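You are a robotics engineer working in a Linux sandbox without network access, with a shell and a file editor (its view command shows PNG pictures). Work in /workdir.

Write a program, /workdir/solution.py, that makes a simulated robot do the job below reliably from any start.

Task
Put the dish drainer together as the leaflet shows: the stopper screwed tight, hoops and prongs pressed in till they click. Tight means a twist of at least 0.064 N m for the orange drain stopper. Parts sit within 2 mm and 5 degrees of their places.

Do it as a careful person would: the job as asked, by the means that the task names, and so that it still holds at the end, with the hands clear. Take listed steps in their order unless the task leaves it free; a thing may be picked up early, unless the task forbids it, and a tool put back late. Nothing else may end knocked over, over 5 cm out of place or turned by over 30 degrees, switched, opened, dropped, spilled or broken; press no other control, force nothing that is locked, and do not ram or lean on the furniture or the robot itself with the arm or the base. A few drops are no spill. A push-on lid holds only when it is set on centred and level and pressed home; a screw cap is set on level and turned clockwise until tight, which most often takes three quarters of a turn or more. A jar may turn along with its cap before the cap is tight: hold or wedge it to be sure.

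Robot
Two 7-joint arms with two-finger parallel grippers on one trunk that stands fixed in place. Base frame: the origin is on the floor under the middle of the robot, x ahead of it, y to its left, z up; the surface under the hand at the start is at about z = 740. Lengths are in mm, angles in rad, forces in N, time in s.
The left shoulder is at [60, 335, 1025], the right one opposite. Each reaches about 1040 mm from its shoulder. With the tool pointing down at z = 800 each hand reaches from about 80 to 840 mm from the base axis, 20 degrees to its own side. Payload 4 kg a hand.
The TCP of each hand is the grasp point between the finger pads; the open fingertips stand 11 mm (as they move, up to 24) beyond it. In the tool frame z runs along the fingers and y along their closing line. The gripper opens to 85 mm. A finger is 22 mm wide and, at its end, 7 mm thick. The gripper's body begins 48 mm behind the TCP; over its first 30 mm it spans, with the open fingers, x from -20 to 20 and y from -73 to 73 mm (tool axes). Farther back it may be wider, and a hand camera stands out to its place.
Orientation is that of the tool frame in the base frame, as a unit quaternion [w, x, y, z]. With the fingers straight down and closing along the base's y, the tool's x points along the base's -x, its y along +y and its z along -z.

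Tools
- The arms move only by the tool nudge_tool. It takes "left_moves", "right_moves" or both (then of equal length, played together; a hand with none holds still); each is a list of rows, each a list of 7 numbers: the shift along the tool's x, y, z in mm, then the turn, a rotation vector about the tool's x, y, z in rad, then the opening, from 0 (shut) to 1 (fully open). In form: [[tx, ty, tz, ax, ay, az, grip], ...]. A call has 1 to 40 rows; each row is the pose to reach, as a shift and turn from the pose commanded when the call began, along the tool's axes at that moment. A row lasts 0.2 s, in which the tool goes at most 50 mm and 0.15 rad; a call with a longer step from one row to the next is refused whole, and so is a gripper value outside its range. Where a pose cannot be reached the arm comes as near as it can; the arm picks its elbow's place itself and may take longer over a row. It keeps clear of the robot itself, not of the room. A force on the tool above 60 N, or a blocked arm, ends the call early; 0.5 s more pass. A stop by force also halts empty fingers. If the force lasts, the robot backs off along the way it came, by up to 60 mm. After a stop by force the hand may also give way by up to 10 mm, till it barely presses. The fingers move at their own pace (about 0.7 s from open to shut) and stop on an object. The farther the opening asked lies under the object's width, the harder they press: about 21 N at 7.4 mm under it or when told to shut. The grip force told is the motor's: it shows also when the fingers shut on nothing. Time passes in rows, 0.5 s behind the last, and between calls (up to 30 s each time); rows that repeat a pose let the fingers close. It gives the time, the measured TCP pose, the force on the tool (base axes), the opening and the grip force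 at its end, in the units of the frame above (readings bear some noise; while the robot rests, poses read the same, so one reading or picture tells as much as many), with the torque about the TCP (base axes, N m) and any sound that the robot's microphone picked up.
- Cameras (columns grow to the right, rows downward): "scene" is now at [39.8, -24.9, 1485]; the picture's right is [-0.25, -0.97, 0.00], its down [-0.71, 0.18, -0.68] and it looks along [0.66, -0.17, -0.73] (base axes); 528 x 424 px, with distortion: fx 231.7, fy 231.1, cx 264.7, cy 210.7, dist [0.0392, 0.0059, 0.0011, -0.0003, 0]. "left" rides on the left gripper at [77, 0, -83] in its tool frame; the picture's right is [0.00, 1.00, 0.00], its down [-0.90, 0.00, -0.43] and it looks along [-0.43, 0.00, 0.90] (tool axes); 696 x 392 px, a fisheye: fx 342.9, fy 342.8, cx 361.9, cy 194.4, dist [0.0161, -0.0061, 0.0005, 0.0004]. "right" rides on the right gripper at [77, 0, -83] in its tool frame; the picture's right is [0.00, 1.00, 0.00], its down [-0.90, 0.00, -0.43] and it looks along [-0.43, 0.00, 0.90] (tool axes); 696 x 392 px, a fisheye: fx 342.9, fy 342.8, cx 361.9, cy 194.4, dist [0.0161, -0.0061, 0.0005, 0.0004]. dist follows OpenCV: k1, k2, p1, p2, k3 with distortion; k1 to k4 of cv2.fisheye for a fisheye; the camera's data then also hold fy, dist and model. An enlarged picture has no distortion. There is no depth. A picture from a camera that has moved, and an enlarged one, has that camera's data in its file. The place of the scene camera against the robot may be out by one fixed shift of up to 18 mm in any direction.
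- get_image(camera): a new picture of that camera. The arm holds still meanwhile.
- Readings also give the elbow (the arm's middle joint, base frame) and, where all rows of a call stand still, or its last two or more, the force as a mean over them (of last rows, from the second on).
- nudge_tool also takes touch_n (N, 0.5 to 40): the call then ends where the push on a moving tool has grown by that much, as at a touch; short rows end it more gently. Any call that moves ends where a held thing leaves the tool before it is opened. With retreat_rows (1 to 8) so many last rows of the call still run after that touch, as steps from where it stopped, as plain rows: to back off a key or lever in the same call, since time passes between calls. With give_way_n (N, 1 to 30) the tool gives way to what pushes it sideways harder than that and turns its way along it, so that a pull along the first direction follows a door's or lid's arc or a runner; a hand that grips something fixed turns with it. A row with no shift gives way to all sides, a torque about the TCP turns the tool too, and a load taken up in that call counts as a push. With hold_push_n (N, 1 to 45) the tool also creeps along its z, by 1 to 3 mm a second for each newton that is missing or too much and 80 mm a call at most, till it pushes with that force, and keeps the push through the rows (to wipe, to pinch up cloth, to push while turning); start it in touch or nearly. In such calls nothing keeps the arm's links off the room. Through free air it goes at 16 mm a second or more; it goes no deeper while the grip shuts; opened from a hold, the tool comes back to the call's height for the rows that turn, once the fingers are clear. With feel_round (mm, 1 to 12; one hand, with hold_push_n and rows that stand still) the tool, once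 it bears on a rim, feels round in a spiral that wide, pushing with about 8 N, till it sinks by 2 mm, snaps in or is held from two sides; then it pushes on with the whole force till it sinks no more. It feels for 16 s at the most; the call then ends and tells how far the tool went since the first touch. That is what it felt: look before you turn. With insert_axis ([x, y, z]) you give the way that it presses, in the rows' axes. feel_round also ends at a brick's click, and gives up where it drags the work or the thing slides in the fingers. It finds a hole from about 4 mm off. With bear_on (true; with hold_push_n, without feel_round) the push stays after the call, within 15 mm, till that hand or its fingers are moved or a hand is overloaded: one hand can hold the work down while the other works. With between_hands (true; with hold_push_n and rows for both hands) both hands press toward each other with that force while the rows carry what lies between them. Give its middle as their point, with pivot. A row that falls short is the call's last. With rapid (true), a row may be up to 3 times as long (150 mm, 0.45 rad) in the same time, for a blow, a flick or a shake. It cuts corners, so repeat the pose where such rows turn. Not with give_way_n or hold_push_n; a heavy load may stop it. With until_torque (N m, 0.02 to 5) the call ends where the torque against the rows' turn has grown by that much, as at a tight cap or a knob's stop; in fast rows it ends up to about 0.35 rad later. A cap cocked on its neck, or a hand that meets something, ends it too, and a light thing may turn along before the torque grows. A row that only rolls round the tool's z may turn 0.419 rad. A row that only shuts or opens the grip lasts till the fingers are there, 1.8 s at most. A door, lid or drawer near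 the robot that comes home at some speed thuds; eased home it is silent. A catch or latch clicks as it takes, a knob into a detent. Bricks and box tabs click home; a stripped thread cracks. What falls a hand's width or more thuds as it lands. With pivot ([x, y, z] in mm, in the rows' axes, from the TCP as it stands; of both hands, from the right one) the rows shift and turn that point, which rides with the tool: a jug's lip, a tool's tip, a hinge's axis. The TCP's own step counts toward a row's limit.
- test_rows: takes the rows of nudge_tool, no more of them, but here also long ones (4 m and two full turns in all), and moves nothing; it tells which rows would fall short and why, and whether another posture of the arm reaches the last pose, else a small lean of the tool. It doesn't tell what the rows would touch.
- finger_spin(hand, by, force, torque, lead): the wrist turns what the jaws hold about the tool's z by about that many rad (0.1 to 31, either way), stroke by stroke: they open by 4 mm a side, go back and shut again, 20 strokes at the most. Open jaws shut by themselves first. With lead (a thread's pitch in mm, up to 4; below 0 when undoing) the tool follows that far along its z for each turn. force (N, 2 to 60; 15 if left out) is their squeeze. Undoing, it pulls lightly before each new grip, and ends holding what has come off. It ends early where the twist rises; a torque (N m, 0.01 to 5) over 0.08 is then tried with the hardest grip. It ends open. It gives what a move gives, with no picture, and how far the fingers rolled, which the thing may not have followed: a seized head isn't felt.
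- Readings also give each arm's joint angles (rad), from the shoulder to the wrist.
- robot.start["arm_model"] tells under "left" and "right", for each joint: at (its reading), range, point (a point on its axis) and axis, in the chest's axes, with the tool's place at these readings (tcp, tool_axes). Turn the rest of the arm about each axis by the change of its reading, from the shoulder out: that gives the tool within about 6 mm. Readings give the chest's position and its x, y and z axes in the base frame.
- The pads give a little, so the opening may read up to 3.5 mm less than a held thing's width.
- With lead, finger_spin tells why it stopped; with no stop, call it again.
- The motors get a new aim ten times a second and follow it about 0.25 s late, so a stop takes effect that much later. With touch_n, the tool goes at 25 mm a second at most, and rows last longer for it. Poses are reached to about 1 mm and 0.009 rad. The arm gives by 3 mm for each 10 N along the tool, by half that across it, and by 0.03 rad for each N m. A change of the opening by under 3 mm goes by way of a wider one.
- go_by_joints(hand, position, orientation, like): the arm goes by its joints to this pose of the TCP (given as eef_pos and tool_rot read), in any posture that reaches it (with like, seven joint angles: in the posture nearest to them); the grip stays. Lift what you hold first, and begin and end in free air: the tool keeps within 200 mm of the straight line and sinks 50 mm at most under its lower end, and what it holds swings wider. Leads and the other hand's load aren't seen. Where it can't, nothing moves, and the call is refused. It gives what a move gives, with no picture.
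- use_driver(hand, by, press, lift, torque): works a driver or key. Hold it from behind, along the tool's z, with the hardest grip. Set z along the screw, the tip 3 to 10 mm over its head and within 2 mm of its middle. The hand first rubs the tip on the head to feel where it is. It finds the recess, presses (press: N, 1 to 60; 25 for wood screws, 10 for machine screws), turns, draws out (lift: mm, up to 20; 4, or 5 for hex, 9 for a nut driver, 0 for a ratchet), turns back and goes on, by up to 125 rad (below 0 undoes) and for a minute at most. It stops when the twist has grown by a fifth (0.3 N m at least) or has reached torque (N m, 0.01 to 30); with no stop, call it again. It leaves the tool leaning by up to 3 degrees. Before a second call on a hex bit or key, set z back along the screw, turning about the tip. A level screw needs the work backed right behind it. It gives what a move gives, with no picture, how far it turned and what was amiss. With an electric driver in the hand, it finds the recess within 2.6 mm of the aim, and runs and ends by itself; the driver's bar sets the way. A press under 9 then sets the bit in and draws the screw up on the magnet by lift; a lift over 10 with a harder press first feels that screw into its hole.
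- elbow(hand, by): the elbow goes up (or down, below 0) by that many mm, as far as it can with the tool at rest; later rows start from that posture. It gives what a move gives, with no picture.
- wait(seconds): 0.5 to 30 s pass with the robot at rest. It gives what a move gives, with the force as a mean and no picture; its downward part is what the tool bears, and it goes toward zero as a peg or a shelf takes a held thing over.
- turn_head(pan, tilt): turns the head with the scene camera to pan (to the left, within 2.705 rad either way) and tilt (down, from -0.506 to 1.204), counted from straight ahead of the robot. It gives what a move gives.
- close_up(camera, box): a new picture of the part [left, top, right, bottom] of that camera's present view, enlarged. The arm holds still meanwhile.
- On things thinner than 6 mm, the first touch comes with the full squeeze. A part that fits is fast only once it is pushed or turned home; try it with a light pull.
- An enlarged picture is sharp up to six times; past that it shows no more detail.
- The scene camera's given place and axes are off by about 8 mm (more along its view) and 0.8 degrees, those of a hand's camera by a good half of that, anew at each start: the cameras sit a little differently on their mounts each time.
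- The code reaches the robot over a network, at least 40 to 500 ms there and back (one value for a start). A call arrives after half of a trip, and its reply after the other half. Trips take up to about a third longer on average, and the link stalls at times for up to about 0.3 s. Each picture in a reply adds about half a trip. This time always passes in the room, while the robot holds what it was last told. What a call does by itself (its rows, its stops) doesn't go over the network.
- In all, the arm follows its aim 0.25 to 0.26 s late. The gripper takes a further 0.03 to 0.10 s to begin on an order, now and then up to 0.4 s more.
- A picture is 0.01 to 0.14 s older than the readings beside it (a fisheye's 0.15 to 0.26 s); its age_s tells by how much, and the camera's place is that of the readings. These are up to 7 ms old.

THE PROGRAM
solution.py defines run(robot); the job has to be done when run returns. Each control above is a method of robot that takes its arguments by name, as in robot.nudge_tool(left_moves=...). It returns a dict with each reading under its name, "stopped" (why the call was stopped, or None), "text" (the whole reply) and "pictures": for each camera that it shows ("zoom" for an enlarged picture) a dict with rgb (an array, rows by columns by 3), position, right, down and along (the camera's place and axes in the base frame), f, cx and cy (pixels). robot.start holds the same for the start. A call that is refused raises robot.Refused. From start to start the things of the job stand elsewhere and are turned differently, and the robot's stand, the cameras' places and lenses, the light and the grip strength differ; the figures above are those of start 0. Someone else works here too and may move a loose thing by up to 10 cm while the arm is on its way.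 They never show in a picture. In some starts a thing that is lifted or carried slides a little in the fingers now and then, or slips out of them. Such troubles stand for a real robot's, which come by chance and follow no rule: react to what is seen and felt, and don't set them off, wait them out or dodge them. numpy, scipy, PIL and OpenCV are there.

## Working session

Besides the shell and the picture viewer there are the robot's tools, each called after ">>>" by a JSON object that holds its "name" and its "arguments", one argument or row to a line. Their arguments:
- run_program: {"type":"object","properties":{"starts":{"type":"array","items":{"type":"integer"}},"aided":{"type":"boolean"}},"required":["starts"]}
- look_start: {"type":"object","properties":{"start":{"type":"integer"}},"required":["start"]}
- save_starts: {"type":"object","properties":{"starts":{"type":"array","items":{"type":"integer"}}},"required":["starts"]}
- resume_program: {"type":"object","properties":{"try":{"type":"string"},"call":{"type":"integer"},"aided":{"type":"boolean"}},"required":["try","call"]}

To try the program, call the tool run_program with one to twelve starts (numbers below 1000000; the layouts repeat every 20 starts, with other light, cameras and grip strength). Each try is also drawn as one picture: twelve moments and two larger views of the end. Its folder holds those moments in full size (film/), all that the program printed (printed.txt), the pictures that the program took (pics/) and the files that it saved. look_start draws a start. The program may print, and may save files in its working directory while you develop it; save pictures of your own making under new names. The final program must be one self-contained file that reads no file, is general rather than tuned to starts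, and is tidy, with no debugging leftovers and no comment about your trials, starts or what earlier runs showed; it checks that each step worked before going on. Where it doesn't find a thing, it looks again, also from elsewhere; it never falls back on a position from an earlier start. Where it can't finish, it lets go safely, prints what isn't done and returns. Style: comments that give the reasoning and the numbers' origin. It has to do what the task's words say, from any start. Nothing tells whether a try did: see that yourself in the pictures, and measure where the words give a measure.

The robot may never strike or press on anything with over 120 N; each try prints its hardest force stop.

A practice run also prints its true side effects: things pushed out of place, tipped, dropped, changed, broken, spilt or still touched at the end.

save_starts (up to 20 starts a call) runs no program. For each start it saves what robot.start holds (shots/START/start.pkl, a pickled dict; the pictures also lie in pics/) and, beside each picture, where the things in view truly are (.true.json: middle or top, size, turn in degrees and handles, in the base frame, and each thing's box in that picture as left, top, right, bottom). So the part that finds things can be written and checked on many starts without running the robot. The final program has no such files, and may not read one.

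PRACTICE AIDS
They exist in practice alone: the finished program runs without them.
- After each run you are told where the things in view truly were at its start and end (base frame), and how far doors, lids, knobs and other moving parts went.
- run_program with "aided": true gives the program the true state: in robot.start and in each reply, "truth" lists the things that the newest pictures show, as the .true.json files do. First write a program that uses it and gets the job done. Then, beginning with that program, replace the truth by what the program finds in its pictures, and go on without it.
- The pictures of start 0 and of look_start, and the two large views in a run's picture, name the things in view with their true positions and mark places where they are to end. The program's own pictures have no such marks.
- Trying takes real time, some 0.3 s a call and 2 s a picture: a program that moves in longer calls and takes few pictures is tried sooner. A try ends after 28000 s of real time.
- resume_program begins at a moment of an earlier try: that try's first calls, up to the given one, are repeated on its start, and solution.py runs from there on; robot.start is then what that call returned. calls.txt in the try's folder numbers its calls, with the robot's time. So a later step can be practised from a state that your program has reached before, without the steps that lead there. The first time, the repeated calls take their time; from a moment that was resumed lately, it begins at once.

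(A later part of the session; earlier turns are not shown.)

>>> {"name": "run_program", "arguments": {
  "starts": [200,202,206,207,209,210,211,216]
}}

```text
start 200: the program ran to its end; ended at 891 s after 490 calls; force stops 0; side effects: none; picture: runs/019_start200/film.png
truly, at the start (base frame, mm): teal drainer base middle [699.0, -230.0, 751.0], turned 67.0 degrees; white cutlery holder middle [752.0, -513.0, 781.0], turned 131.0 degrees; orange cutlery divider middle [562.0, -495.0, 793.0], turned -88.0 degrees; white plate hoop middle [612.0, 214.0, 791.0], turned -85.0 degrees; white plate hoop middle [615.0, 172.0, 791.0], turned -85.0 degrees; white plate hoop middle [619.0, 130.0, 791.0], turned -85.0 degrees; white plate hoop middle [622.0, 88.0, 791.0], turned -85.0 degrees; white plate hoop middle [625.0, 46.0, 791.0], turned -85.0 degrees; white plate hoop middle [629.0, 4.0, 791.0], turned -85.0 degrees; orange glass prong middle [518.0, 191.0, 797.0], turned 95.0 degrees; orange glass prong middle [523.0, 131.0, 797.0], turned 95.0 degrees; orange glass prong middle [528.0, 72.0, 797.0], turned 95.0 degrees; orange glass prong middle [533.0, 12.0, 797.0], turned 95.0 degrees; orange drain stopper middle [489.0, -401.0, 754.0], turned 13.0 degrees; hoop board middle [585.0, 106.0, 750.0], turned -85.0 degrees; dish cloth middle [566.0, 444.0, 740.0], its own corners [[438.0, 574.0, 741.0], [434.0, 325.0, 741.0], [687.0, 318.0, 741.0], [691.0, 568.0, 741.0]], 100% lying open
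truly, at the end (base frame, mm): teal drainer base middle [701.0, -240.0, 751.0], turned 64.0 degrees; white cutlery holder middle [779.0, -157.0, 781.0], turned 64.0 degrees; orange cutlery divider middle [779.0, -157.0, 792.0], turned -116.0 degrees; white plate hoop middle [734.0, -250.0, 787.0], turned -116.0 degrees; white plate hoop middle [723.0, -274.0, 787.0], turned -116.0 degrees; white plate hoop middle [711.0, -297.0, 787.0], turned -116.0 degrees; white plate hoop middle [700.0, -321.0, 787.0], turned -116.0 degrees; white plate hoop middle [689.0, -344.0, 787.0], turned -116.0 degrees; white plate hoop middle [677.0, -367.0, 787.0], turned -116.0 degrees; orange glass prong middle [691.0, -111.0, 793.0], turned 79.0 degrees; orange glass prong middle [658.0, -178.0, 793.0], turned 94.0 degrees; orange glass prong middle [626.0, -245.0, 793.0], turned 94.0 degrees; orange glass prong middle [594.0, -311.0, 793.0], turned 95.0 degrees; orange drain stopper middle [760.0, -221.0, 760.0], turned -43.0 degrees; dish drainer leaflet middle [983.0, -205.0, 873.0], turned -90.0 degrees; hoop board middle [585.0, 106.0, 750.0], turned -85.0 degrees
[490 891s] The dish drainer is put together.

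start 202: the program ran to its end; ended at 907 s after 527 calls; force stops 0; side effects: none; picture: runs/019_start202/film.png
truly, at the start (base frame, mm): teal drainer base middle [514.0, -224.0, 751.0], turned 145.0 degrees; white cutlery holder middle [478.0, -560.0, 785.0], turned 80.0 degrees; orange cutlery divider middle [431.0, -472.0, 793.0], turned -96.0 degrees; white plate hoop middle [550.0, 214.0, 791.0], turned -86.0 degrees; white plate hoop middle [553.0, 172.0, 791.0], turned -86.0 degrees; white plate hoop middle [556.0, 131.0, 791.0], turned -86.0 degrees; white plate hoop middle [559.0, 89.0, 791.0], turned -86.0 degrees; white plate hoop middle [562.0, 47.0, 791.0], turned -86.0 degrees; white plate hoop middle [565.0, 5.0, 791.0], turned -86.0 degrees; orange glass prong middle [456.0, 193.0, 797.0], turned 94.0 degrees; orange glass prong middle [460.0, 133.0, 797.0], turned 94.0 degrees; orange glass prong middle [465.0, 73.0, 797.0], turned 94.0 degrees; orange glass prong middle [469.0, 13.0, 797.0], turned 94.0 degrees; orange drain stopper middle [635.0, -513.0, 754.0], turned 32.0 degrees; hoop board middle [522.0, 107.0, 750.0], turned -86.0 degrees; fittings board middle [487.0, -513.0, 754.0], turned -96.0 degrees
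truly, at the end (base frame, mm): teal drainer base middle [516.0, -226.0, 751.0], turned 146.0 degrees; white cutlery holder middle [446.0, -136.0, 781.0], turned 146.0 degrees; orange cutlery divider middle [446.0, -136.0, 792.0], turned -34.0 degrees; white plate hoop middle [531.0, -194.0, 787.0], turned -35.0 degrees; white plate hoop middle [553.0, -209.0, 787.0], turned -34.0 degrees; white plate hoop middle [574.0, -224.0, 787.0], turned -34.0 degrees; white plate hoop middle [596.0, -238.0, 787.0], turned -34.0 degrees; white plate hoop middle [617.0, -253.0, 787.0], turned -34.0 degrees; white plate hoop middle [638.0, -268.0, 787.0], turned -34.0 degrees; orange glass prong middle [387.0, -217.0, 793.0], turned 100.0 degrees; orange glass prong middle [448.0, -259.0, 793.0], turned 100.0 degrees; orange glass prong middle [509.0, -300.0, 793.0], turned 101.0 degrees; orange glass prong middle [570.0, -342.0, 793.0], turned 85.0 degrees; orange drain stopper middle [506.0, -164.0, 760.0], turned 40.0 degrees; hoop board middle [523.0, 107.0, 750.0], turned -86.0 degrees; dish cloth middle [466.0, 444.0, 740.0], its own corners [[338.0, 574.0, 741.0], [334.0, 325.0, 741.0], [587.0, 318.0, 741.0], [591.0, 568.0, 741.0]], 100% lying open
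[527 907s] The dish drainer is put together.

start 206: the program ran to its end; ended at 863 s after 505 calls; force stops 0; side effects: none; picture: runs/019_start206/film.png
truly, at the start (base frame, mm): teal drainer base middle [527.0, -223.0, 751.0], turned 18.0 degrees; white cutlery holder middle [508.0, -598.0, 785.0], turned 147.0 degrees; orange cutlery divider middle [386.0, -524.0, 793.0], turned -93.0 degrees; white plate hoop middle [471.0, 183.0, 791.0], turned -85.0 degrees; white plate hoop middle [475.0, 142.0, 791.0], turned -85.0 degrees; white plate hoop middle [478.0, 100.0, 791.0], turned -85.0 degrees; white plate hoop middle [481.0, 58.0, 791.0], turned -85.0 degrees; white plate hoop middle [485.0, 16.0, 791.0], turned -85.0 degrees; white plate hoop middle [488.0, -26.0, 791.0], turned -85.0 degrees; orange glass prong middle [378.0, 161.0, 797.0], turned 95.0 degrees; orange glass prong middle [382.0, 101.0, 797.0], turned 95.0 degrees; orange glass prong middle [387.0, 41.0, 797.0], turned 95.0 degrees; orange glass prong middle [392.0, -18.0, 797.0], turned 95.0 degrees; orange drain stopper middle [512.0, -429.0, 754.0], turned -120.0 degrees; dish cloth middle [416.0, 394.0, 740.0], its own corners [[289.0, 524.0, 741.0], [284.0, 275.0, 741.0], [537.0, 268.0, 741.0], [541.0, 517.0, 741.0]], 100% lying open; hoop board middle [445.0, 76.0, 750.0], turned -85.0 degrees
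truly, at the end (base frame, mm): teal drainer base middle [516.0, -233.0, 751.0], turned 17.0 degrees; white cutlery holder middle [629.0, -235.0, 781.0], turned -163.0 degrees; orange cutlery divider middle [629.0, -235.0, 792.0], turned -163.0 degrees; white plate hoop middle [531.0, -265.0, 787.0], turned -163.0 degrees; white plate hoop middle [506.0, -273.0, 787.0], turned -163.0 degrees; white plate hoop middle [481.0, -280.0, 787.0], turned -163.0 degrees; white plate hoop middle [457.0, -288.0, 787.0], turned -163.0 degrees; white plate hoop middle [432.0, -296.0, 787.0], turned -163.0 degrees; white plate hoop middle [407.0, -303.0, 787.0], turned -163.0 degrees; orange glass prong middle [603.0, -138.0, 793.0], turned 92.0 degrees; orange glass prong middle [532.0, -160.0, 793.0], turned 93.0 degrees; orange glass prong middle [461.0, -182.0, 793.0], turned 93.0 degrees; orange glass prong middle [391.0, -204.0, 793.0], turned 93.0 degrees; orange drain stopper middle [570.0, -263.0, 760.0], turned -109.0 degrees; dish drainer leaflet middle [834.0, -238.0, 873.0], turned -89.0 degrees; fittings board middle [444.0, -562.0, 754.0], turned -93.0 degrees
[505 863s] The dish drainer is put together.

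start 207: the program ran to its end; ended at 3093 s after 1803 calls; force stops 0; side effects: none; picture: runs/019_start207/film.png
truly, at the start (base frame, mm): teal drainer base middle [495.0, -194.0, 751.0], turned 179.0 degrees; white cutlery holder middle [580.0, -476.0, 776.0], turned -161.0 degrees; orange cutlery divider middle [380.0, -430.0, 793.0], turned -93.0 degrees; white plate hoop middle [471.0, 279.0, 791.0], turned -88.0 degrees; white plate hoop middle [473.0, 237.0, 791.0], turned -88.0 degrees; white plate hoop middle [474.0, 196.0, 791.0], turned -88.0 degrees; white plate hoop middle [476.0, 154.0, 791.0], turned -88.0 degrees; white plate hoop middle [477.0, 112.0, 791.0], turned -88.0 degrees; white plate hoop middle [479.0, 70.0, 791.0], turned -88.0 degrees; orange glass prong middle [377.0, 261.0, 797.0], turned 92.0 degrees; orange glass prong middle [379.0, 201.0, 797.0], turned 92.0 degrees; orange glass prong middle [381.0, 141.0, 797.0], turned 92.0 degrees; orange glass prong middle [383.0, 81.0, 797.0], turned 92.0 degrees; orange drain stopper middle [516.0, -416.0, 763.0], turned 82.0 degrees; hoop board middle [440.0, 173.0, 750.0], turned -88.0 degrees; dish cloth middle [416.0, 494.0, 740.0], its own corners [[289.0, 624.0, 741.0], [284.0, 375.0, 741.0], [537.0, 368.0, 741.0], [541.0, 617.0, 741.0]], 100% lying open
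truly, at the end (base frame, mm): teal drainer base middle [500.0, -197.0, 751.0], turned 180.0 degrees; white cutlery holder middle [580.0, -476.0, 776.0], turned -161.0 degrees; orange cutlery divider middle [380.0, -430.0, 793.0], turned -93.0 degrees; white plate hoop middle [530.0, -173.0, 786.0], turned 0.0 degrees; white plate hoop middle [547.0, -162.0, 787.0], turned 0.0 degrees; white plate hoop middle [573.0, -162.0, 787.0], turned 0.0 degrees; white plate hoop middle [599.0, -162.0, 787.0], turned 0.0 degrees; white plate hoop middle [625.0, -162.0, 787.0], turned -1.0 degrees; white plate hoop middle [521.0, -162.0, 787.0], turned 0.0 degrees; orange glass prong middle [389.0, -261.0, 793.0], turned 89.0 degrees; orange glass prong middle [463.0, -262.0, 793.0], turned 90.0 degrees; orange glass prong middle [537.0, -262.0, 793.0], turned 89.0 degrees; orange glass prong middle [611.0, -262.0, 793.0], turned 89.0 degrees; orange drain stopper middle [457.0, -151.0, 760.0], turned 88.0 degrees; fittings board middle [438.0, -468.0, 754.0], turned -93.0 degrees; dish cloth middle [416.0, 494.0, 740.0], its own corners [[289.0, 624.0, 741.0], [284.0, 375.0, 741.0], [537.0, 368.0, 741.0], [541.0, 617.0, 741.0]], 100% lying open
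[262 496s] Looking again: the hoop has left the fingers.
[428 776s] Looking again: the hoop has left the fingers.
[624 1124s] Looking again: the hoop is not in its place.
[689 1244s] Looking again: the fingers did not close on the hoop.
[817 1484s] Looking again: no hoop is seen where it can be gripped.
[883 1604s] Looking again: no hoop is seen where it can be gripped.
[938 1678s] Looking again: no hoop is seen where it can be gripped.
[1027 1817s] Looking again: no hoop is seen where it can be gripped.
[1135 2019s] Looking again: no hoop is seen where it can be gripped.
[1229 2144s] Looking again: no hoop is seen where it can be gripped.
[1322 2292s] Looking again: no hoop is seen where it can be gripped.
[1413 2437s] Looking again: no hoop is seen where it can be gripped.
[1508 2591s] Looking again: no hoop is seen where it can be gripped.
[1608 2783s] Looking again: no hoop is seen where it can be gripped.
[1703 2904s] Looking again: no hoop is seen where it can be gripped.
[1802 3061s] Looking again: no hoop is seen where it can be gripped.
[1803 3092s] Not done: hoop, holder, divider.

start 209: the program ran to its end; ended at 959 s after 559 calls; force stops 0; side effects: none; picture: runs/019_start209/film.png
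truly, at the start (base frame, mm): teal drainer base middle [511.0, -303.0, 751.0], turned -92.0 degrees; white cutlery holder middle [317.0, -536.0, 776.0], turned 88.0 degrees; orange cutlery divider middle [418.0, -571.0, 793.0], turned -90.0 degrees; white plate hoop middle [510.0, 116.0, 791.0], turned -96.0 degrees; white plate hoop middle [506.0, 74.0, 791.0], turned -96.0 degrees; white plate hoop middle [501.0, 32.0, 791.0], turned -96.0 degrees; white plate hoop middle [496.0, -9.0, 791.0], turned -96.0 degrees; white plate hoop middle [492.0, -51.0, 791.0], turned -96.0 degrees; white plate hoop middle [487.0, -93.0, 791.0], turned -96.0 degrees; orange glass prong middle [414.0, 111.0, 797.0], turned 84.0 degrees; orange glass prong middle [408.0, 52.0, 797.0], turned 84.0 degrees; orange glass prong middle [401.0, -8.0, 797.0], turned 84.0 degrees; orange glass prong middle [395.0, -68.0, 797.0], turned 84.0 degrees; orange drain stopper middle [340.0, -686.0, 754.0], turned -127.0 degrees; dish drainer leaflet middle [799.0, -296.0, 873.0], turned -78.0 degrees; hoop board middle [464.0, 15.0, 750.0], turned -96.0 degrees
truly, at the end (base frame, mm): teal drainer base middle [520.0, -299.0, 751.0], turned -90.0 degrees; white cutlery holder middle [486.0, -408.0, 781.0], turned -90.0 degrees; orange cutlery divider middle [486.0, -409.0, 792.0], turned -90.0 degrees; white plate hoop middle [485.0, -305.0, 787.0], turned -90.0 degrees; white plate hoop middle [485.0, -279.0, 787.0], turned -90.0 degrees; white plate hoop middle [485.0, -253.0, 787.0], turned -90.0 degrees; white plate hoop middle [484.0, -227.0, 787.0], turned -90.0 degrees; white plate hoop middle [484.0, -201.0, 787.0], turned -90.0 degrees; white plate hoop middle [484.0, -175.0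, 787.0], turned 90.0 degrees; orange glass prong middle [586.0, -410.0, 793.0], turned 90.0 degrees; orange glass prong middle [585.0, -336.0, 793.0], turned 90.0 degrees; orange glass prong middle [585.0, -262.0, 793.0], turned 89.0 degrees; orange glass prong middle [584.0, -188.0, 793.0], turned 90.0 degrees; orange drain stopper middle [475.0, -343.0, 760.0], turned -90.0 degrees; fittings board middle [478.0, -606.0, 754.0], turned -90.0 degrees; dish drainer leaflet middle [799.0, -296.0, 873.0], turned -78.0 degrees
[559 959s] The dish drainer is put together.

start 210: the program ran to its end; ended at 1254 s after 637 calls; force stops 0; side effects: none; picture: runs/019_start210/film.png
truly, at the start (base frame, mm): teal drainer base middle [497.0, -270.0, 751.0], turned 169.0 degrees; white cutlery holder middle [511.0, -581.0, 782.0], turned -160.0 degrees; orange cutlery divider middle [325.0, -529.0, 793.0], turned -80.0 degrees; white plate hoop middle [429.0, 172.0, 791.0], turned -81.0 degrees; white plate hoop middle [435.0, 131.0, 791.0], turned -81.0 degrees; white plate hoop middle [442.0, 89.0, 791.0], turned -81.0 degrees; white plate hoop middle [449.0, 48.0, 791.0], turned -81.0 degrees; white plate hoop middle [455.0, 6.0, 791.0], turned -81.0 degrees; white plate hoop middle [462.0, -35.0, 791.0], turned -81.0 degrees; orange glass prong middle [337.0, 142.0, 797.0], turned 99.0 degrees; orange glass prong middle [347.0, 83.0, 797.0], turned 99.0 degrees; orange glass prong middle [356.0, 24.0, 797.0], turned 99.0 degrees; orange glass prong middle [366.0, -35.0, 797.0], turned 99.0 degrees; orange drain stopper middle [469.0, -488.0, 763.0], turned 155.0 degrees; hoop board middle [411.0, 63.0, 750.0], turned -81.0 degrees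; dish drainer leaflet middle [780.0, -250.0, 873.0], turned -90.0 degrees
truly, at the end (base frame, mm): teal drainer base middle [514.0, -276.0, 751.0], turned 168.0 degrees; white cutlery holder middle [414.0, -220.0, 781.0], turned 168.0 degrees; orange cutlery divider middle [414.0, -220.0, 792.0], turned -12.0 degrees; white plate hoop middle [516.0, -241.0, 787.0], turned -12.0 degrees; white plate hoop middle [541.0, -246.0, 787.0], turned -12.0 degrees; white plate hoop middle [567.0, -251.0, 787.0], turned -11.0 degrees; white plate hoop middle [592.0, -256.0, 787.0], turned -12.0 degrees; white plate hoop middle [618.0, -262.0, 787.0], turned -12.0 degrees; white plate hoop middle [643.0, -267.0, 787.0], turned -12.0 degrees; orange glass prong middle [392.0, -317.0, 793.0], turned 93.0 degrees; orange glass prong middle [464.0, -332.0, 793.0], turned 94.0 degrees; orange glass prong middle [537.0, -347.0, 793.0], turned 91.0 degrees; orange glass prong middle [609.0, -362.0, 793.0], turned 93.0 degrees; orange drain stopper middle [481.0, -223.0, 760.0], turned 165.0 degrees; hoop board middle [409.0, 63.0, 750.0], turned -80.0 degrees; dish cloth middle [366.0, 394.0, 740.0], its own corners [[239.0, 524.0, 741.0], [234.0, 275.0, 741.0], [487.0, 268.0, 741.0], [491.0, 517.0, 741.0]], 100% lying open
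[462 917s] Looking again: the holder has left the fingers.
[637 1254s] The dish drainer is put together.

start 211: the program ran to its end; ended at 892 s after 519 calls; force stops 0; side effects: none; picture: runs/019_start211/film.png
truly, at the start (base frame, mm): teal drainer base middle [417.0, -297.0, 751.0], turned 156.0 degrees; white cutlery holder middle [411.0, -701.0, 782.0], turned 129.0 degrees; orange cutlery divider middle [336.0, -536.0, 793.0], turned -106.0 degrees; white plate hoop middle [411.0, 179.0, 791.0], turned -86.0 degrees; white plate hoop middle [414.0, 137.0, 791.0], turned -86.0 degrees; white plate hoop middle [417.0, 95.0, 791.0], turned -86.0 degrees; white plate hoop middle [420.0, 53.0, 791.0], turned -86.0 degrees; white plate hoop middle [423.0, 12.0, 791.0], turned -86.0 degrees; white plate hoop middle [426.0, -30.0, 791.0], turned -86.0 degrees; orange glass prong middle [317.0, 157.0, 797.0], turned 94.0 degrees; orange glass prong middle [322.0, 97.0, 797.0], turned 94.0 degrees; orange glass prong middle [326.0, 38.0, 797.0], turned 94.0 degrees; orange glass prong middle [330.0, -22.0, 797.0], turned 94.0 degrees; orange drain stopper middle [237.0, -550.0, 754.0], turned -101.0 degrees; hoop board middle [384.0, 72.0, 750.0], turned -86.0 degrees; dish drainer leaflet middle [773.0, -350.0, 873.0], turned -84.0 degrees
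truly, at the end (base frame, mm): teal drainer base middle [423.0, -306.0, 751.0], turned 155.0 degrees; white cutlery holder middle [341.0, -228.0, 781.0], turned 155.0 degrees; orange cutlery divider middle [341.0, -228.0, 792.0], turned 156.0 degrees; white plate hoop middle [434.0, -273.0, 787.0], turned -25.0 degrees; white plate hoop middle [457.0, -284.0, 787.0], turned -25.0 degrees; white plate hoop middle [481.0, -295.0, 787.0], turned -25.0 degrees; white plate hoop middle [504.0, -306.0, 787.0], turned -25.0 degrees; white plate hoop middle [528.0, -317.0, 787.0], turned -25.0 degrees; white plate hoop middle [551.0, -328.0, 787.0], turned -25.0 degrees; orange glass prong middle [295.0, -318.0, 793.0], turned 63.0 degrees; orange glass prong middle [362.0, -349.0, 793.0], turned 5.0 degrees; orange glass prong middle [429.0, -381.0, 793.0], turned 94.0 degrees; orange glass prong middle [496.0, -412.0, 793.0], turned 79.0 degrees; orange drain stopper middle [403.0, -247.0, 760.0], turned -99.0 degrees; hoop board middle [384.0, 72.0, 750.0], turned -86.0 degrees; dish cloth middle [366.0, 394.0, 740.0], its own corners [[239.0, 524.0, 741.0], [234.0, 275.0, 741.0], [487.0, 268.0, 741.0], [491.0, 517.0, 741.0]], 100% lying open
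[519 892s] The dish drainer is put together.

start 216: the program ran to its end; ended at 887 s after 528 calls; force stops 0; side effects: none; picture: runs/019_start216/film.png
truly, at the start (base frame, mm): teal drainer base middle [506.0, -312.0, 751.0], turned -16.0 degrees; white cutlery holder middle [497.0, -634.0, 785.0], turned -49.0 degrees; orange cutlery divider middle [383.0, -540.0, 793.0], turned -97.0 degrees; white plate hoop middle [510.0, 113.0, 791.0], turned -93.0 degrees; white plate hoop middle [508.0, 71.0, 791.0], turned -93.0 degrees; white plate hoop middle [506.0, 29.0, 791.0], turned -93.0 degrees; white plate hoop middle [504.0, -13.0, 791.0], turned -93.0 degrees; white plate hoop middle [502.0, -55.0, 791.0], turned -93.0 degrees; white plate hoop middle [500.0, -97.0, 791.0], turned -93.0 degrees; orange glass prong middle [414.0, 102.0, 797.0], turned 87.0 degrees; orange glass prong middle [411.0, 42.0, 797.0], turned 87.0 degrees; orange glass prong middle [409.0, -18.0, 797.0], turned 87.0 degrees; orange glass prong middle [406.0, -78.0, 797.0], turned 87.0 degrees; orange drain stopper middle [291.0, -512.0, 754.0], turned 178.0 degrees; hoop board middle [470.0, 9.0, 750.0], turned -93.0 degrees; dish cloth middle [416.0, 344.0, 740.0], its own corners [[288.0, 474.0, 741.0], [284.0, 225.0, 741.0], [537.0, 218.0, 741.0], [541.0, 468.0, 741.0]], 100% lying open
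truly, at the end (base frame, mm): teal drainer base middle [497.0, -297.0, 751.0], turned -18.0 degrees; white cutlery holder middle [589.0, -363.0, 781.0], turned -18.0 degrees; orange cutlery divider middle [589.0, -363.0, 792.0], turned -18.0 degrees; white plate hoop middle [491.0, -332.0, 787.0], turned -17.0 degrees; white plate hoop middle [466.0, -324.0, 787.0], turned -17.0 degrees; white plate hoop middle [442.0, -316.0, 787.0], turned -17.0 degrees; white plate hoop middle [417.0, -308.0, 787.0], turned -18.0 degrees; white plate hoop middle [392.0, -301.0, 787.0], turned -18.0 degrees; white plate hoop middle [367.0, -293.0, 787.0], turned -18.0 degrees; orange glass prong middle [622.0, -269.0, 793.0], turned 88.0 degrees; orange glass prong middle [552.0, -247.0, 793.0], turned 87.0 degrees; orange glass prong middle [482.0, -224.0, 793.0], turned 85.0 degrees; orange glass prong middle [411.0, -202.0, 793.0], turned 88.0 degrees; orange drain stopper middle [524.0, -353.0, 760.0], turned -173.0 degrees; dish drainer leaflet middle [830.0, -252.0, 873.0], turned -92.0 degrees; fittings board middle [439.0, -582.0, 754.0], turned -97.0 degrees
[528 887s] The dish drainer is put together.
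```

```bash
cd /workdir; grep -n "plan \|PRINT\|== \(install\|insert\|fasten\|in_place\|survey\)" runs/019_start207/log.txt | cut -c1-170 | sed -n 20,90p
```

```text
227:[ 227  438.6] == fasten prong
230:[ 229  442.1] == in_place prong
233:[ 232  443.3] == install prong
235:[ 232  443.3] plan prong [378.9, 261.6, 798.3] tilt 0.0 yaw 107.0 to_place 0.1s grasp [0.0, 0.0, 83.9] tilt 0 cost 0.00 pick 0.00 gap 29
243:[ 239  458.3] == insert prong
254:[ 249  475.6] == fasten prong
257:[ 251  479.4] == in_place prong
260:[ 254  480.5] == install hoop
262:[ 254  480.5] plan hoop [482.8, 70.0, 792.3] tilt 0.0 yaw 1.5 to_place 0.1s grasp [0.0, 0.0, 90.0] tilt 0 cost 0.00 pick 0.01 gap 24
270:[ 261  493.9] == insert hoop
272:[ 262  496.5] PRINT Looking again: the hoop has left the fingers.
274:[ 262  496.5] == survey hoop
324:[ 330  586.7] plan hoop [477.1, 111.4, 792.8] tilt 0.0 yaw 0.9 to_place 0.1s grasp [0.0, 0.0, 90.0] tilt 0 cost 0.00 pick 0.01 gap 24
333:[ 338  630.1] == insert hoop
351:[ 355  654.6] == fasten hoop
355:[ 358  660.6] == in_place hoop
358:[ 361  662.0] == install hoop
360:[ 361  662.0] plan hoop [476.3, 153.4, 792.8] tilt 0.0 yaw 1.4 to_place 0.5s grasp [0.0, 0.0, 90.0] tilt 0 cost 0.00 pick 0.02 gap 24
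369:[ 369  678.4] == insert hoop
385:[ 384  700.2] == fasten hoop
389:[ 387  706.7] == in_place hoop
392:[ 390  707.8] == install hoop
394:[ 390  707.8] plan hoop [475.6, 194.4, 792.9] tilt 0.0 yaw 0.9 to_place 0.5s grasp [0.0, 0.0, 90.0] tilt 0 cost 0.00 pick 0.02 gap 24
403:[ 398  724.3] == insert hoop
420:[ 414  746.8] == fasten hoop
424:[ 417  753.2] == in_place hoop
427:[ 420  754.3] == install hoop
429:[ 420  754.3] plan hoop [475.3, 236.5, 792.9] tilt 0.0 yaw 0.8 to_place 0.7s grasp [2.6, 0.0, 89.6] tilt 15 cost 0.13 pick 0.09 gap 24
437:[ 427  770.8] == insert hoop
439:[ 428  775.9] PRINT Looking again: the hoop has left the fingers.
441:[ 428  775.9] == survey hoop
489:[ 501  910.9] plan hoop [424.7, -191.9, 768.7] tilt 111.9 yaw 35.7 to_place 1.8s None
490:[ 501  910.9] plan hoop [424.7, -191.9, 768.7] tilt 111.9 yaw 35.7 vice_stop 1.7s grasp [40.0, 22.0, 39.0] tilt 90 cost 2.20 pick 0.60 gap 24
524:[ 535  980.2] plan hoop [399.8, 1.0, 999.0] tilt 2.3 yaw -179.7 to_place 0.5s grasp [0.0, 0.0, 90.0] tilt 0 cost 0.00 pick 0.01 gap 24
536:[ 545 1000.9] == insert hoop
551:[ 559 1023.2] == fasten hoop
555:[ 562 1029.9] == in_place hoop
558:[ 565 1031.0] == install hoop
560:[ 565 1031.0] plan hoop [478.6, 280.1, 793.2] tilt 0.0 yaw 1.0 to_place 2.2s grasp [5.0, 0.0, 88.6] tilt 30 cost 0.26 pick 0.29 gap 24
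569:[ 573 1050.8] == insert hoop
606:[ 609 1095.4] == fasten hoop
611:[ 613 1103.2] == in_place hoop
619:[ 624 1123.6] PRINT Looking again: the hoop is not in its place.
621:[ 624 1123.6] == survey hoop
662:[ 681 1201.9] plan hoop [515.2, -175.4, 793.2] tilt 0.0 yaw 90.5 to_place 4.5s grasp [4.0, 0.0, 98.5] tilt 0 cost 0.40 pick 0.51 gap 16
670:[ 689 1244.5] PRINT Looking again: the fingers did not close on the hoop.
674:[ 691 1247.6] == survey hoop
721:[ 759 1366.8] plan hoop [685.0, -41.3, 758.1] tilt 107.8 yaw 85.3 to_place 4.8s None
722:[ 759 1366.8] plan hoop [685.0, -41.3, 758.1] tilt 107.8 yaw 85.3 vice_stop 1.2s grasp [40.0, 17.0, 39.0] tilt 90 cost 1.40 pick 0.13 gap 24
752:[ 789 1434.7] plan hoop [399.7, 2.4, 1002.9] tilt 1.4 yaw 179.1 to_place 0.3s grasp [0.0, 0.0, 90.0] tilt 0 cost 0.00 pick 0.01 gap 24
763:[ 798 1453.8] == insert hoop
776:[ 810 1474.2] == fasten hoop
781:[ 814 1482.5] == in_place hoop
787:[ 817 1483.7] == install hoop
789:[ 817 1483.7] PRINT Looking again: no hoop is seen where it can be gripped.
791:[ 817 1483.7] == survey hoop
835:[ 883 1603.7] PRINT Looking again: no hoop is seen where it can be gripped.
837:[ 883 1603.7] == survey hoop
874:[ 938 1678.4] PRINT Looking again: no hoop is seen where it can be gripped.
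876:[ 938 1678.4] == survey hoop
923:[1027 1817.2] plan hoop [530.4, -174.9, 793.1] tilt 0.0 yaw 82.5 to_place 0.9s None
924:[1027 1817.2] plan hoop [530.4, -174.9, 793.1] tilt 0.0 yaw 82.5 vice_stop 0.8s None
925:[1027 1817.2] PRINT Looking again: no hoop is seen where it can be gripped.
927:[1027 1817.2] == survey hoop
990:[1135 2019.4] plan hoop [529.9, -172.7, 786.7] tilt 14.1 yaw 88.9 to_place 0.8s None
991:[1135 2019.4] plan hoop [529.9, -172.7, 786.7] tilt 14.1 yaw 88.9 vice_stop 0.7s None
992:[1135 2019.4] PRINT Looking again: no hoop is seen where it can be gripped.
994:[1135 2019.4] == survey hoop
1045:[1229 2144.3] PRINT Looking again: no hoop is seen where it can be gripped.
1047:[1229 2144.3] == survey hoop
1098:[1322 2291.8] plan hoop [524.9, -175.4, 793.2] tilt 0.0 yaw -86.7 to_place 0.8s None
```

View /workdir/runs/019_start207/film.png

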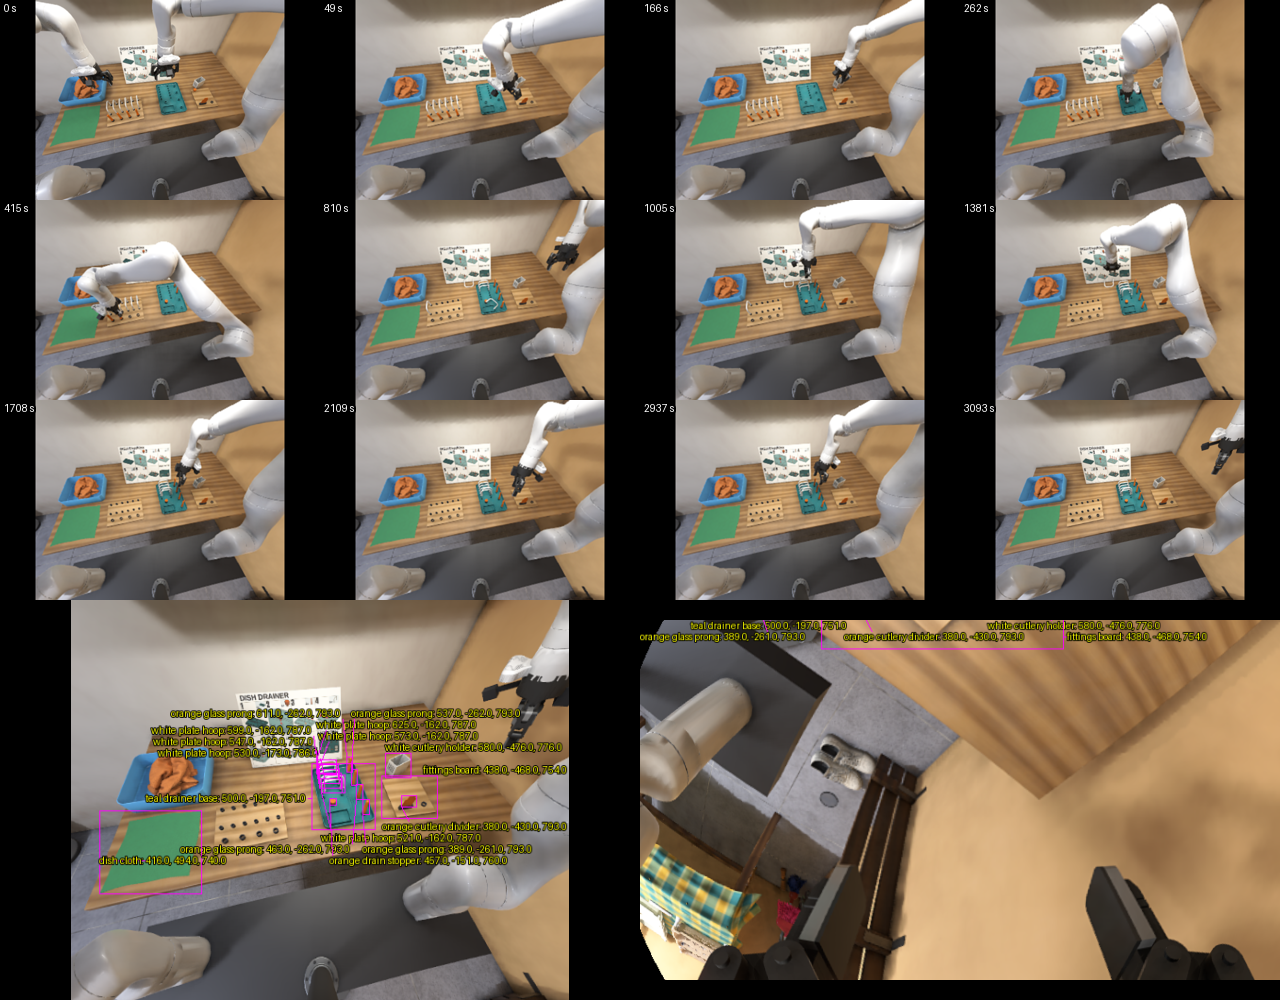

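```bash
cd /workdir && sed -n 558,672p runs/019_start207/log.txt | cut -c1-250 | grep -v "get_i\|close" | awk 'NR<62 || NR>95'
```

```text
[ 565 1031.0] == install hoop
[ 565 1031.0] == take hoop
[ 565 1031.0] plan hoop [478.6, 280.1, 793.2] tilt 0.0 yaw 1.0 to_place 2.2s grasp [5.0, 0.0, 88.6] tilt 30 cost 0.26 pick 0.29 gap 24
[ 566 1039.7]      nudge 26  R [471.8, 278.2, 894.9] tilt 30.2 yaw -178.7 F [0.3, -0.3, -0.1] gap 24.2 q [1.3, 1.0, 0.3, 0.9, 0.3, 1.1, -1.2]  
[ 568 1040.8]   fit hoop pics [568] q 0.71 moved 1.1 [479.5, 280.2, 793.3] tilt 0.0 yaw -179.5 
[ 569 1043.7]      nudge 3 {'touch_n': 8} R [474.5, 278.4, 851.2] tilt 30.3 yaw -179.5 F [-0.4, -0.3, -0.9] gap 24.2 q [1.3, 1.1, 0.3, 0.9, 0.3, 1.0, -1.3]  
[ 570 1044.8]      nudge 2 {'touch_n': 8} R [473.9, 280.4, 851.8] tilt 30.1 yaw -179.5 F [-0.2, -0.4, -0.1] gap 24.2 q [1.3, 1.1, 0.3, 0.9, 0.3, 1.0, -1.3]  
[ 571 1046.7]      nudge 6 {'touch_n': 4} R [473.6, 280.4, 840.4] tilt 30.2 yaw -179.6 F [0.1, -0.1, -0.2] gap 24.2 q [1.3, 1.1, 0.3, 0.9, 0.3, 1.0, -1.3]  
[ 572 1048.1]      nudge 2  R [473.7, 280.4, 840.6] tilt 30.2 yaw -179.6 F [0.5, 0.0, 0.9] gap 8.5 q [1.3, 1.1, 0.3, 0.9, 0.3, 1.0, -1.3]  
[ 572 1048.1] == deliver hoop
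[ 573 1050.8]      nudge 10  R [473.6, 280.3, 961.5] tilt 30.2 yaw -179.6 F [-0.1, -0.2, -0.4] gap 8.5 q [1.2, 1.0, 0.3, 0.7, 0.3, 1.2, -1.2]  
[ 573 1050.8] == insert hoop
[ 574 1058.0]      nudge 32  R [513.5, -167.6, 957.6] tilt 30.1 yaw -91.7 F [0.0, -0.2, -0.1] gap 8.5 q [-0.5, 0.6, -0.7, 1.7, -0.2, 0.9, 1.5]  
[ 575 1059.6]      elbow 0 {'hand': 'right', 'by': 200} R [513.5, -167.3, 957.6] tilt 30.1 yaw -91.7 F [0.0, -0.1, -0.7] gap 8.5 q [-0.3, 0.5, -0.4, 1.7, -0.4, 1.0, 1.7]  
[ 576 1060.6]      nudge 2  R [514.6, -167.5, 958.6] tilt 30.1 yaw -91.2 F [-0.5, 0.3, -0.2] gap 8.5 q [-0.3, 0.5, -0.4, 1.7, -0.4, 1.0, 1.7]  
[ 579 1061.8]   fit hoop pics [578, 579] q 0.46 moved 1.6 [515.1, -162.2, 912.1] tilt 0.5 yaw -92.1 
[ 579 1061.8]   fit hoop pics [578, 579] q 0.88 moved 9.0 [515.0, -170.0, 911.5] tilt 0.8 yaw -91.9 
[ 579 1061.8]   fit base pics [578, 579] q 0.87 moved 3.0 [490.0, -197.0, 753.1] tilt 0.1 yaw 178.8 
[ 580 1067.2]      nudge 5 {'touch_n': 8} R [510.1, -160.1, 861.0] tilt 29.9 yaw -90.3 F [-0.2, 0.3, 0.2] gap 8.5 q [-0.2, 0.7, -0.4, 1.8, -0.4, 0.7, 1.8]  
[ 583 1068.4]   fit hoop pics [582, 583] q 0.39 moved 0.5 [511.6, -154.1, 813.9] tilt 0.5 yaw -90.6 
[ 583 1068.4]   fit hoop pics [582, 583] q 0.52 moved 12.2 [511.3, -155.7, 825.9] tilt 0.7 yaw -91.1 
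[ 583 1068.4]   fit base pics [582, 583] q 0.89 moved 1.6 [491.4, -197.1, 753.3] tilt 0.1 yaw 178.8 
[ 584 1070.4]      nudge 2 {'touch_n': 8} R [513.3, -167.1, 850.4] tilt 30.0 yaw -90.5 F [0.6, -0.3, -0.2] gap 8.5 q [-0.3, 0.7, -0.4, 1.8, -0.4, 0.7, 1.8]  
[ 585 1071.5]      nudge 2 {'touch_n': 8} R [512.2, -167.1, 850.6] tilt 30.0 yaw -90.5 F [-0.3, -0.1, -0.8] gap 8.5 q [-0.3, 0.7, -0.4, 1.8, -0.4, 0.7, 1.8]  
[ 588 1072.6]   fit hoop pics [587, 588] q 0.41 moved 0.7 [512.8, -160.7, 803.1] tilt 0.2 yaw -91.0 
[ 588 1072.6]   fit hoop pics [587, 588] q 0.93 moved 8.7 [512.7, -169.6, 803.1] tilt 0.7 yaw -91.2 
[ 588 1072.6]   fit base pics [587, 588] q 0.89 moved 0.5 [491.3, -197.4, 753.5] tilt 0.1 yaw 178.7 
[ 589 1074.6]      nudge 2 {'touch_n': 8} R [512.2, -160.3, 862.7] tilt 29.9 yaw -90.8 F [-0.2, 0.6, -0.1] gap 8.5 q [-0.2, 0.7, -0.4, 1.8, -0.4, 0.7, 1.8]  
[ 592 1075.8]   fit hoop pics [591, 592] q 0.47 moved 1.1 [513.2, -154.3, 815.5] tilt 0.2 yaw -91.7 
[ 592 1075.8]   fit hoop pics [591, 592] q 0.65 moved 12.4 [513.6, -155.9, 827.4] tilt 0.8 yaw -91.6 
[ 592 1075.8]   fit base pics [591, 592] q 0.90 moved 0.3 [491.3, -197.3, 753.6] tilt 0.1 yaw 178.8 
[ 593 1077.8]      nudge 2 {'touch_n': 8} R [512.8, -166.6, 849.8] tilt 29.5 yaw -90.5 F [-0.1, -0.8, -0.1] gap 8.5 q [-0.3, 0.7, -0.4, 1.8, -0.4, 0.7, 1.8]  
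[ 594 1078.8]      nudge 2 {'touch_n': 8} R [512.9, -166.7, 847.6] tilt 29.9 yaw -90.7 F [0.6, 0.2, 5.8] gap 8.5 q [-0.3, 0.7, -0.4, 1.8, -0.4, 0.7, 1.8]  
[ 595 1079.9]      nudge 2 {'touch_n': 8} R [512.1, -165.7, 846.4] tilt 30.0 yaw -90.3 F [0.0, 3.1, 8.5] gap 8.5 q [-0.3, 0.7, -0.4, 1.8, -0.4, 0.7, 1.8]  
[ 596 1080.9]      nudge 2 {'touch_n': 8} R [511.5, -165.6, 844.6] tilt 29.5 yaw -90.8 F [0.3, 3.3, 9.8] gap 8.5 q [-0.2, 0.7, -0.4, 1.8, -0.4, 0.7, 1.8]  
[ 597 1082.3]      nudge 16 {'touch_n': 4} R [511.0, -165.5, 844.2] tilt 29.6 yaw -90.8 F [-1.0, 0.1, 0.5] gap 8.5 q [-0.3, 0.7, -0.4, 1.8, -0.4, 0.7, 1.8] stopped in row 4: TOUCH; the commanded pose now lies on the row's line, as far along as the to
[ 598 1083.4]      nudge 2  R [512.2, -165.7, 854.4] tilt 29.6 yaw -90.8 F [-0.3, -0.1, -0.3] gap 8.5 q [-0.3, 0.7, -0.4, 1.8, -0.4, 0.7, 1.8]  
[ 599 1084.5]      nudge 2 {'touch_n': 8} R [511.4, -166.4, 850.1] tilt 29.6 yaw -90.8 F [-0.3, -0.6, 0.3] gap 8.5 q [-0.3, 0.7, -0.4, 1.8, -0.4, 0.7, 1.8]  
[ 602 1085.6]   fit hoop pics [601, 602] q 0.50 moved 1.2 [512.1, -161.0, 803.4] tilt 0.8 yaw -91.9 
[ 602 1085.6]   fit hoop pics [601, 602] q 0.47 moved 8.1 [512.1, -161.9, 811.4] tilt 0.8 yaw -90.7 
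[ 602 1085.6]   fit base pics [601, 602] q 0.90 moved 0.7 [491.7, -197.5, 753.8] tilt 0.1 yaw 178.8 
[ 603 1087.5]      nudge 2 {'touch_n': 8} R [512.2, -168.1, 862.3] tilt 29.9 yaw -90.2 F [-0.2, -0.1, 0.2] gap 8.5 q [-0.3, 0.7, -0.4, 1.8, -0.4, 0.7, 1.8]  
[ 606 1088.7]   fit hoop pics [605, 606] q 0.55 moved 1.4 [512.4, -161.8, 814.8] tilt 0.6 yaw -91.1 
[ 606 1088.7]   fit hoop pics [605, 606] q 0.44 moved 13.3 [512.9, -164.6, 827.7] tilt 0.5 yaw -90.5 
[ 606 1088.7]   fit base pics [605, 606] q 0.89 moved 0.8 [491.1, -197.2, 753.8] tilt 0.0 yaw 178.7 
[ 607 1090.4]      nudge 2 {'touch_n': 8} R [512.4, -169.6, 856.9] tilt 29.9 yaw -89.9 F [-0.6, -0.2, -0.5] gap 8.5 q [-0.3, 0.7, -0.4, 1.8, -0.4, 0.7, 1.8]  
[ 608 1091.5]      nudge 2 {'touch_n': 8} R [511.7, -168.3, 856.9] tilt 29.9 yaw -89.8 F [0.9, 0.8, -1.1] gap 8.5 q [-0.3, 0.7, -0.4, 1.8, -0.4, 0.7, 1.8]  
[ 609 1095.4]      nudge 16 {'touch_n': 4} R [512.4, -169.5, 833.8] tilt 29.9 yaw -90.5 F [-0.7, 0.1, 0.0] gap 8.5 q [-0.3, 0.7, -0.4, 1.8, -0.4, 0.6, 1.8]  
[ 609 1095.4] == fasten hoop
[ 610 1098.0]      nudge 16 {'touch_n': 20} R [512.9, -169.6, 832.0] tilt 30.1 yaw -90.3 F [-0.5, -0.6, 0.8] gap 8.5 q [-0.3, 0.7, -0.4, 1.8, -0.4, 0.6, 1.8] stopped in row 10: TOUCH; the commanded pose now lies on the row's line, as far along as the
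[ 611 1099.7]      nudge 16 {'touch_n': 10} R [512.0, -169.9, 832.1] tilt 30.1 yaw -90.3 F [-0.4, -0.2, 2.0] gap 8.5 q [-0.3, 0.7, -0.4, 1.8, -0.4, 0.6, 1.8] stopped in row 5: TOUCH; the commanded pose now lies on the row's line, as far along as the 
[ 612 1100.9]      nudge 2  R [512.0, -169.9, 832.0] tilt 30.1 yaw -90.3 F [0.1, 0.1, -0.2] gap 12.7 q [-0.3, 0.7, -0.4, 1.8, -0.4, 0.6, 1.8]  
[ 613 1103.2]      nudge 8  R [510.8, -169.9, 897.1] tilt 30.1 yaw -90.3 F [-0.3, -0.3, -0.2] gap 12.7 q [-0.3, 0.6, -0.5, 1.8, -0.4, 0.8, 1.8]  
[ 613 1103.2] == in_place hoop
[ 614 1106.7]      nudge 14  R [471.6, -127.6, 941.2] tilt 26.1 yaw -39.1 F [0.5, 0.6, 0.4] gap 85.3 q [0.6, 0.4, -0.2, 1.8, 0.6, 1.0, 1.3]  
[ 617 1113.4]      nudge 23  R [562.7, -144.4, 940.5] tilt 25.9 yaw -159.3 F [-0.5, -0.2, 0.2] gap 85.3 q [0.4, 1.0, 0.2, 0.6, -0.1, 1.9, 0.1]  
[ 620 1120.0]      nudge 23  R [504.1, -216.9, 940.7] tilt 25.8 yaw 80.7 F [0.2, -0.3, -0.2] gap 85.3 q [0.3, 0.4, 0.5, 1.8, -0.8, 1.1, -1.1]  
[ 621 1121.4]      elbow 0 {'hand': 'right', 'by': 200} R [504.2, -216.9, 940.8] tilt 25.9 yaw 80.8 F [-0.3, 0.1, 0.1] gap 85.3 q [0.2, 0.4, 0.3, 1.8, -0.7, 1.0, -1.2]  
[ 622 1122.5]      nudge 2  R [503.4, -215.6, 939.4] tilt 25.4 yaw 80.1 F [0.8, 0.4, 0.7] gap 85.3 q [0.2, 0.4, 0.3, 1.8, -0.7, 1.0, -1.2]  
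[ 624 1123.6]   fit base pics [616, 619, 624] q 0.81 moved 2.6 [491.4, -195.8, 752.3] tilt 0.1 yaw 178.4 
[ 624 1123.6]   fit hoop pics [616, 619, 624] q 0.44 moved 3.3 [514.4, -162.2, 786.6] tilt 0.7 yaw -89.9 
[ 681 1201.9]       [580.1, -476.5, 778.1] tilt 0.0 yaw 18.6 
[ 681 1201.9] find divider 1 of 1 pics [675, 678, 681] 4.0s rss 491
[ 681 1201.9]       [381.2, -426.9, 795.3] tilt 0.0 yaw -92.0 
[ 681 1201.9] find hoop 2 of 2 pics [675, 678, 681] 8.6s rss 491
[ 681 1201.9]       [515.2, -175.4, 793.2] tilt 0.0 yaw 90.5 
[ 681 1201.9]       [689.2, -42.0, 753.4] tilt 101.7 yaw -83.1 
[ 681 1201.9] board hoop board [444.0, 172.0, 752.8] tilt 0.0 yaw -90.0
[ 681 1201.9] board fittings board [438.9, -467.4, 756.8] tilt 0.0 yaw -88.5
[ 681 1201.9] == take hoop
[ 681 1201.9] plan hoop [515.2, -175.4, 793.2] tilt 0.0 yaw 90.5 to_place 4.5s grasp [4.0, 0.0, 98.5] tilt 0 cost 0.40 pick 0.51 gap 16
[ 682 1234.9]      nudge 11  R [517.2, -181.5, 895.1] tilt 0.4 yaw -89.7 F [0.4, 0.4, -0.4] gap 15.4 q [0.4, 0.6, 0.1, 1.6, -0.1, 1.0, 1.3]  
[ 684 1236.1]   fit hoop pics [684] q 0.84 moved 2.7 [514.7, -173.5, 793.1] tilt 0.0 yaw -91.1 
[ 685 1238.6]      nudge 3 {'touch_n': 8} R [513.7, -180.1, 859.1] tilt 0.3 yaw -91.0 F [0.7, -0.2, 0.8] gap 15.4 q [0.4, 0.6, 0.1, 1.7, -0.1, 0.9, 1.3]  
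[ 686 1239.7]      nudge 2 {'touch_n': 8} R [514.4, -177.1, 862.4] tilt 0.4 yaw -91.0 F [-0.5, -0.7, 0.5] gap 15.4 q [0.4, 0.6, 0.1, 1.7, -0.1, 0.9, 1.3]  
[ 687 1241.7]      nudge 7 {'touch_n': 4} R [514.3, -177.5, 848.7] tilt 0.3 yaw -91.0 F [-0.8, 1.3, 0.0] gap 15.4 q [0.4, 0.6, 0.1, 1.7, -0.1, 0.8, 1.3]  
[ 688 1243.2]      nudge 2  R [514.6, -176.6, 850.7] tilt 0.3 yaw -91.5 F [1.0, 0.2, 2.8] gap 0.1 q [0.4, 0.6, 0.1, 1.7, -0.1, 0.8, 1.3]  
[ 689 1244.5]      nudge 2  R [515.0, -177.0, 850.4] tilt 0.5 yaw -91.5 F [0.4, 0.2, 3.1] gap 15.9 q [0.4, 0.6, 0.1, 1.7, -0.1, 0.8, 1.3]  
[ 689 1244.5] == look_again hoop
[ 690 1245.5]      nudge 2  R [514.2, -176.8, 850.7] tilt 0.3 yaw -91.5 F [0.2, 0.2, 1.2] gap 15.9 q [0.4, 0.6, 0.1, 1.7, -0.1, 0.8, 1.3]  
```

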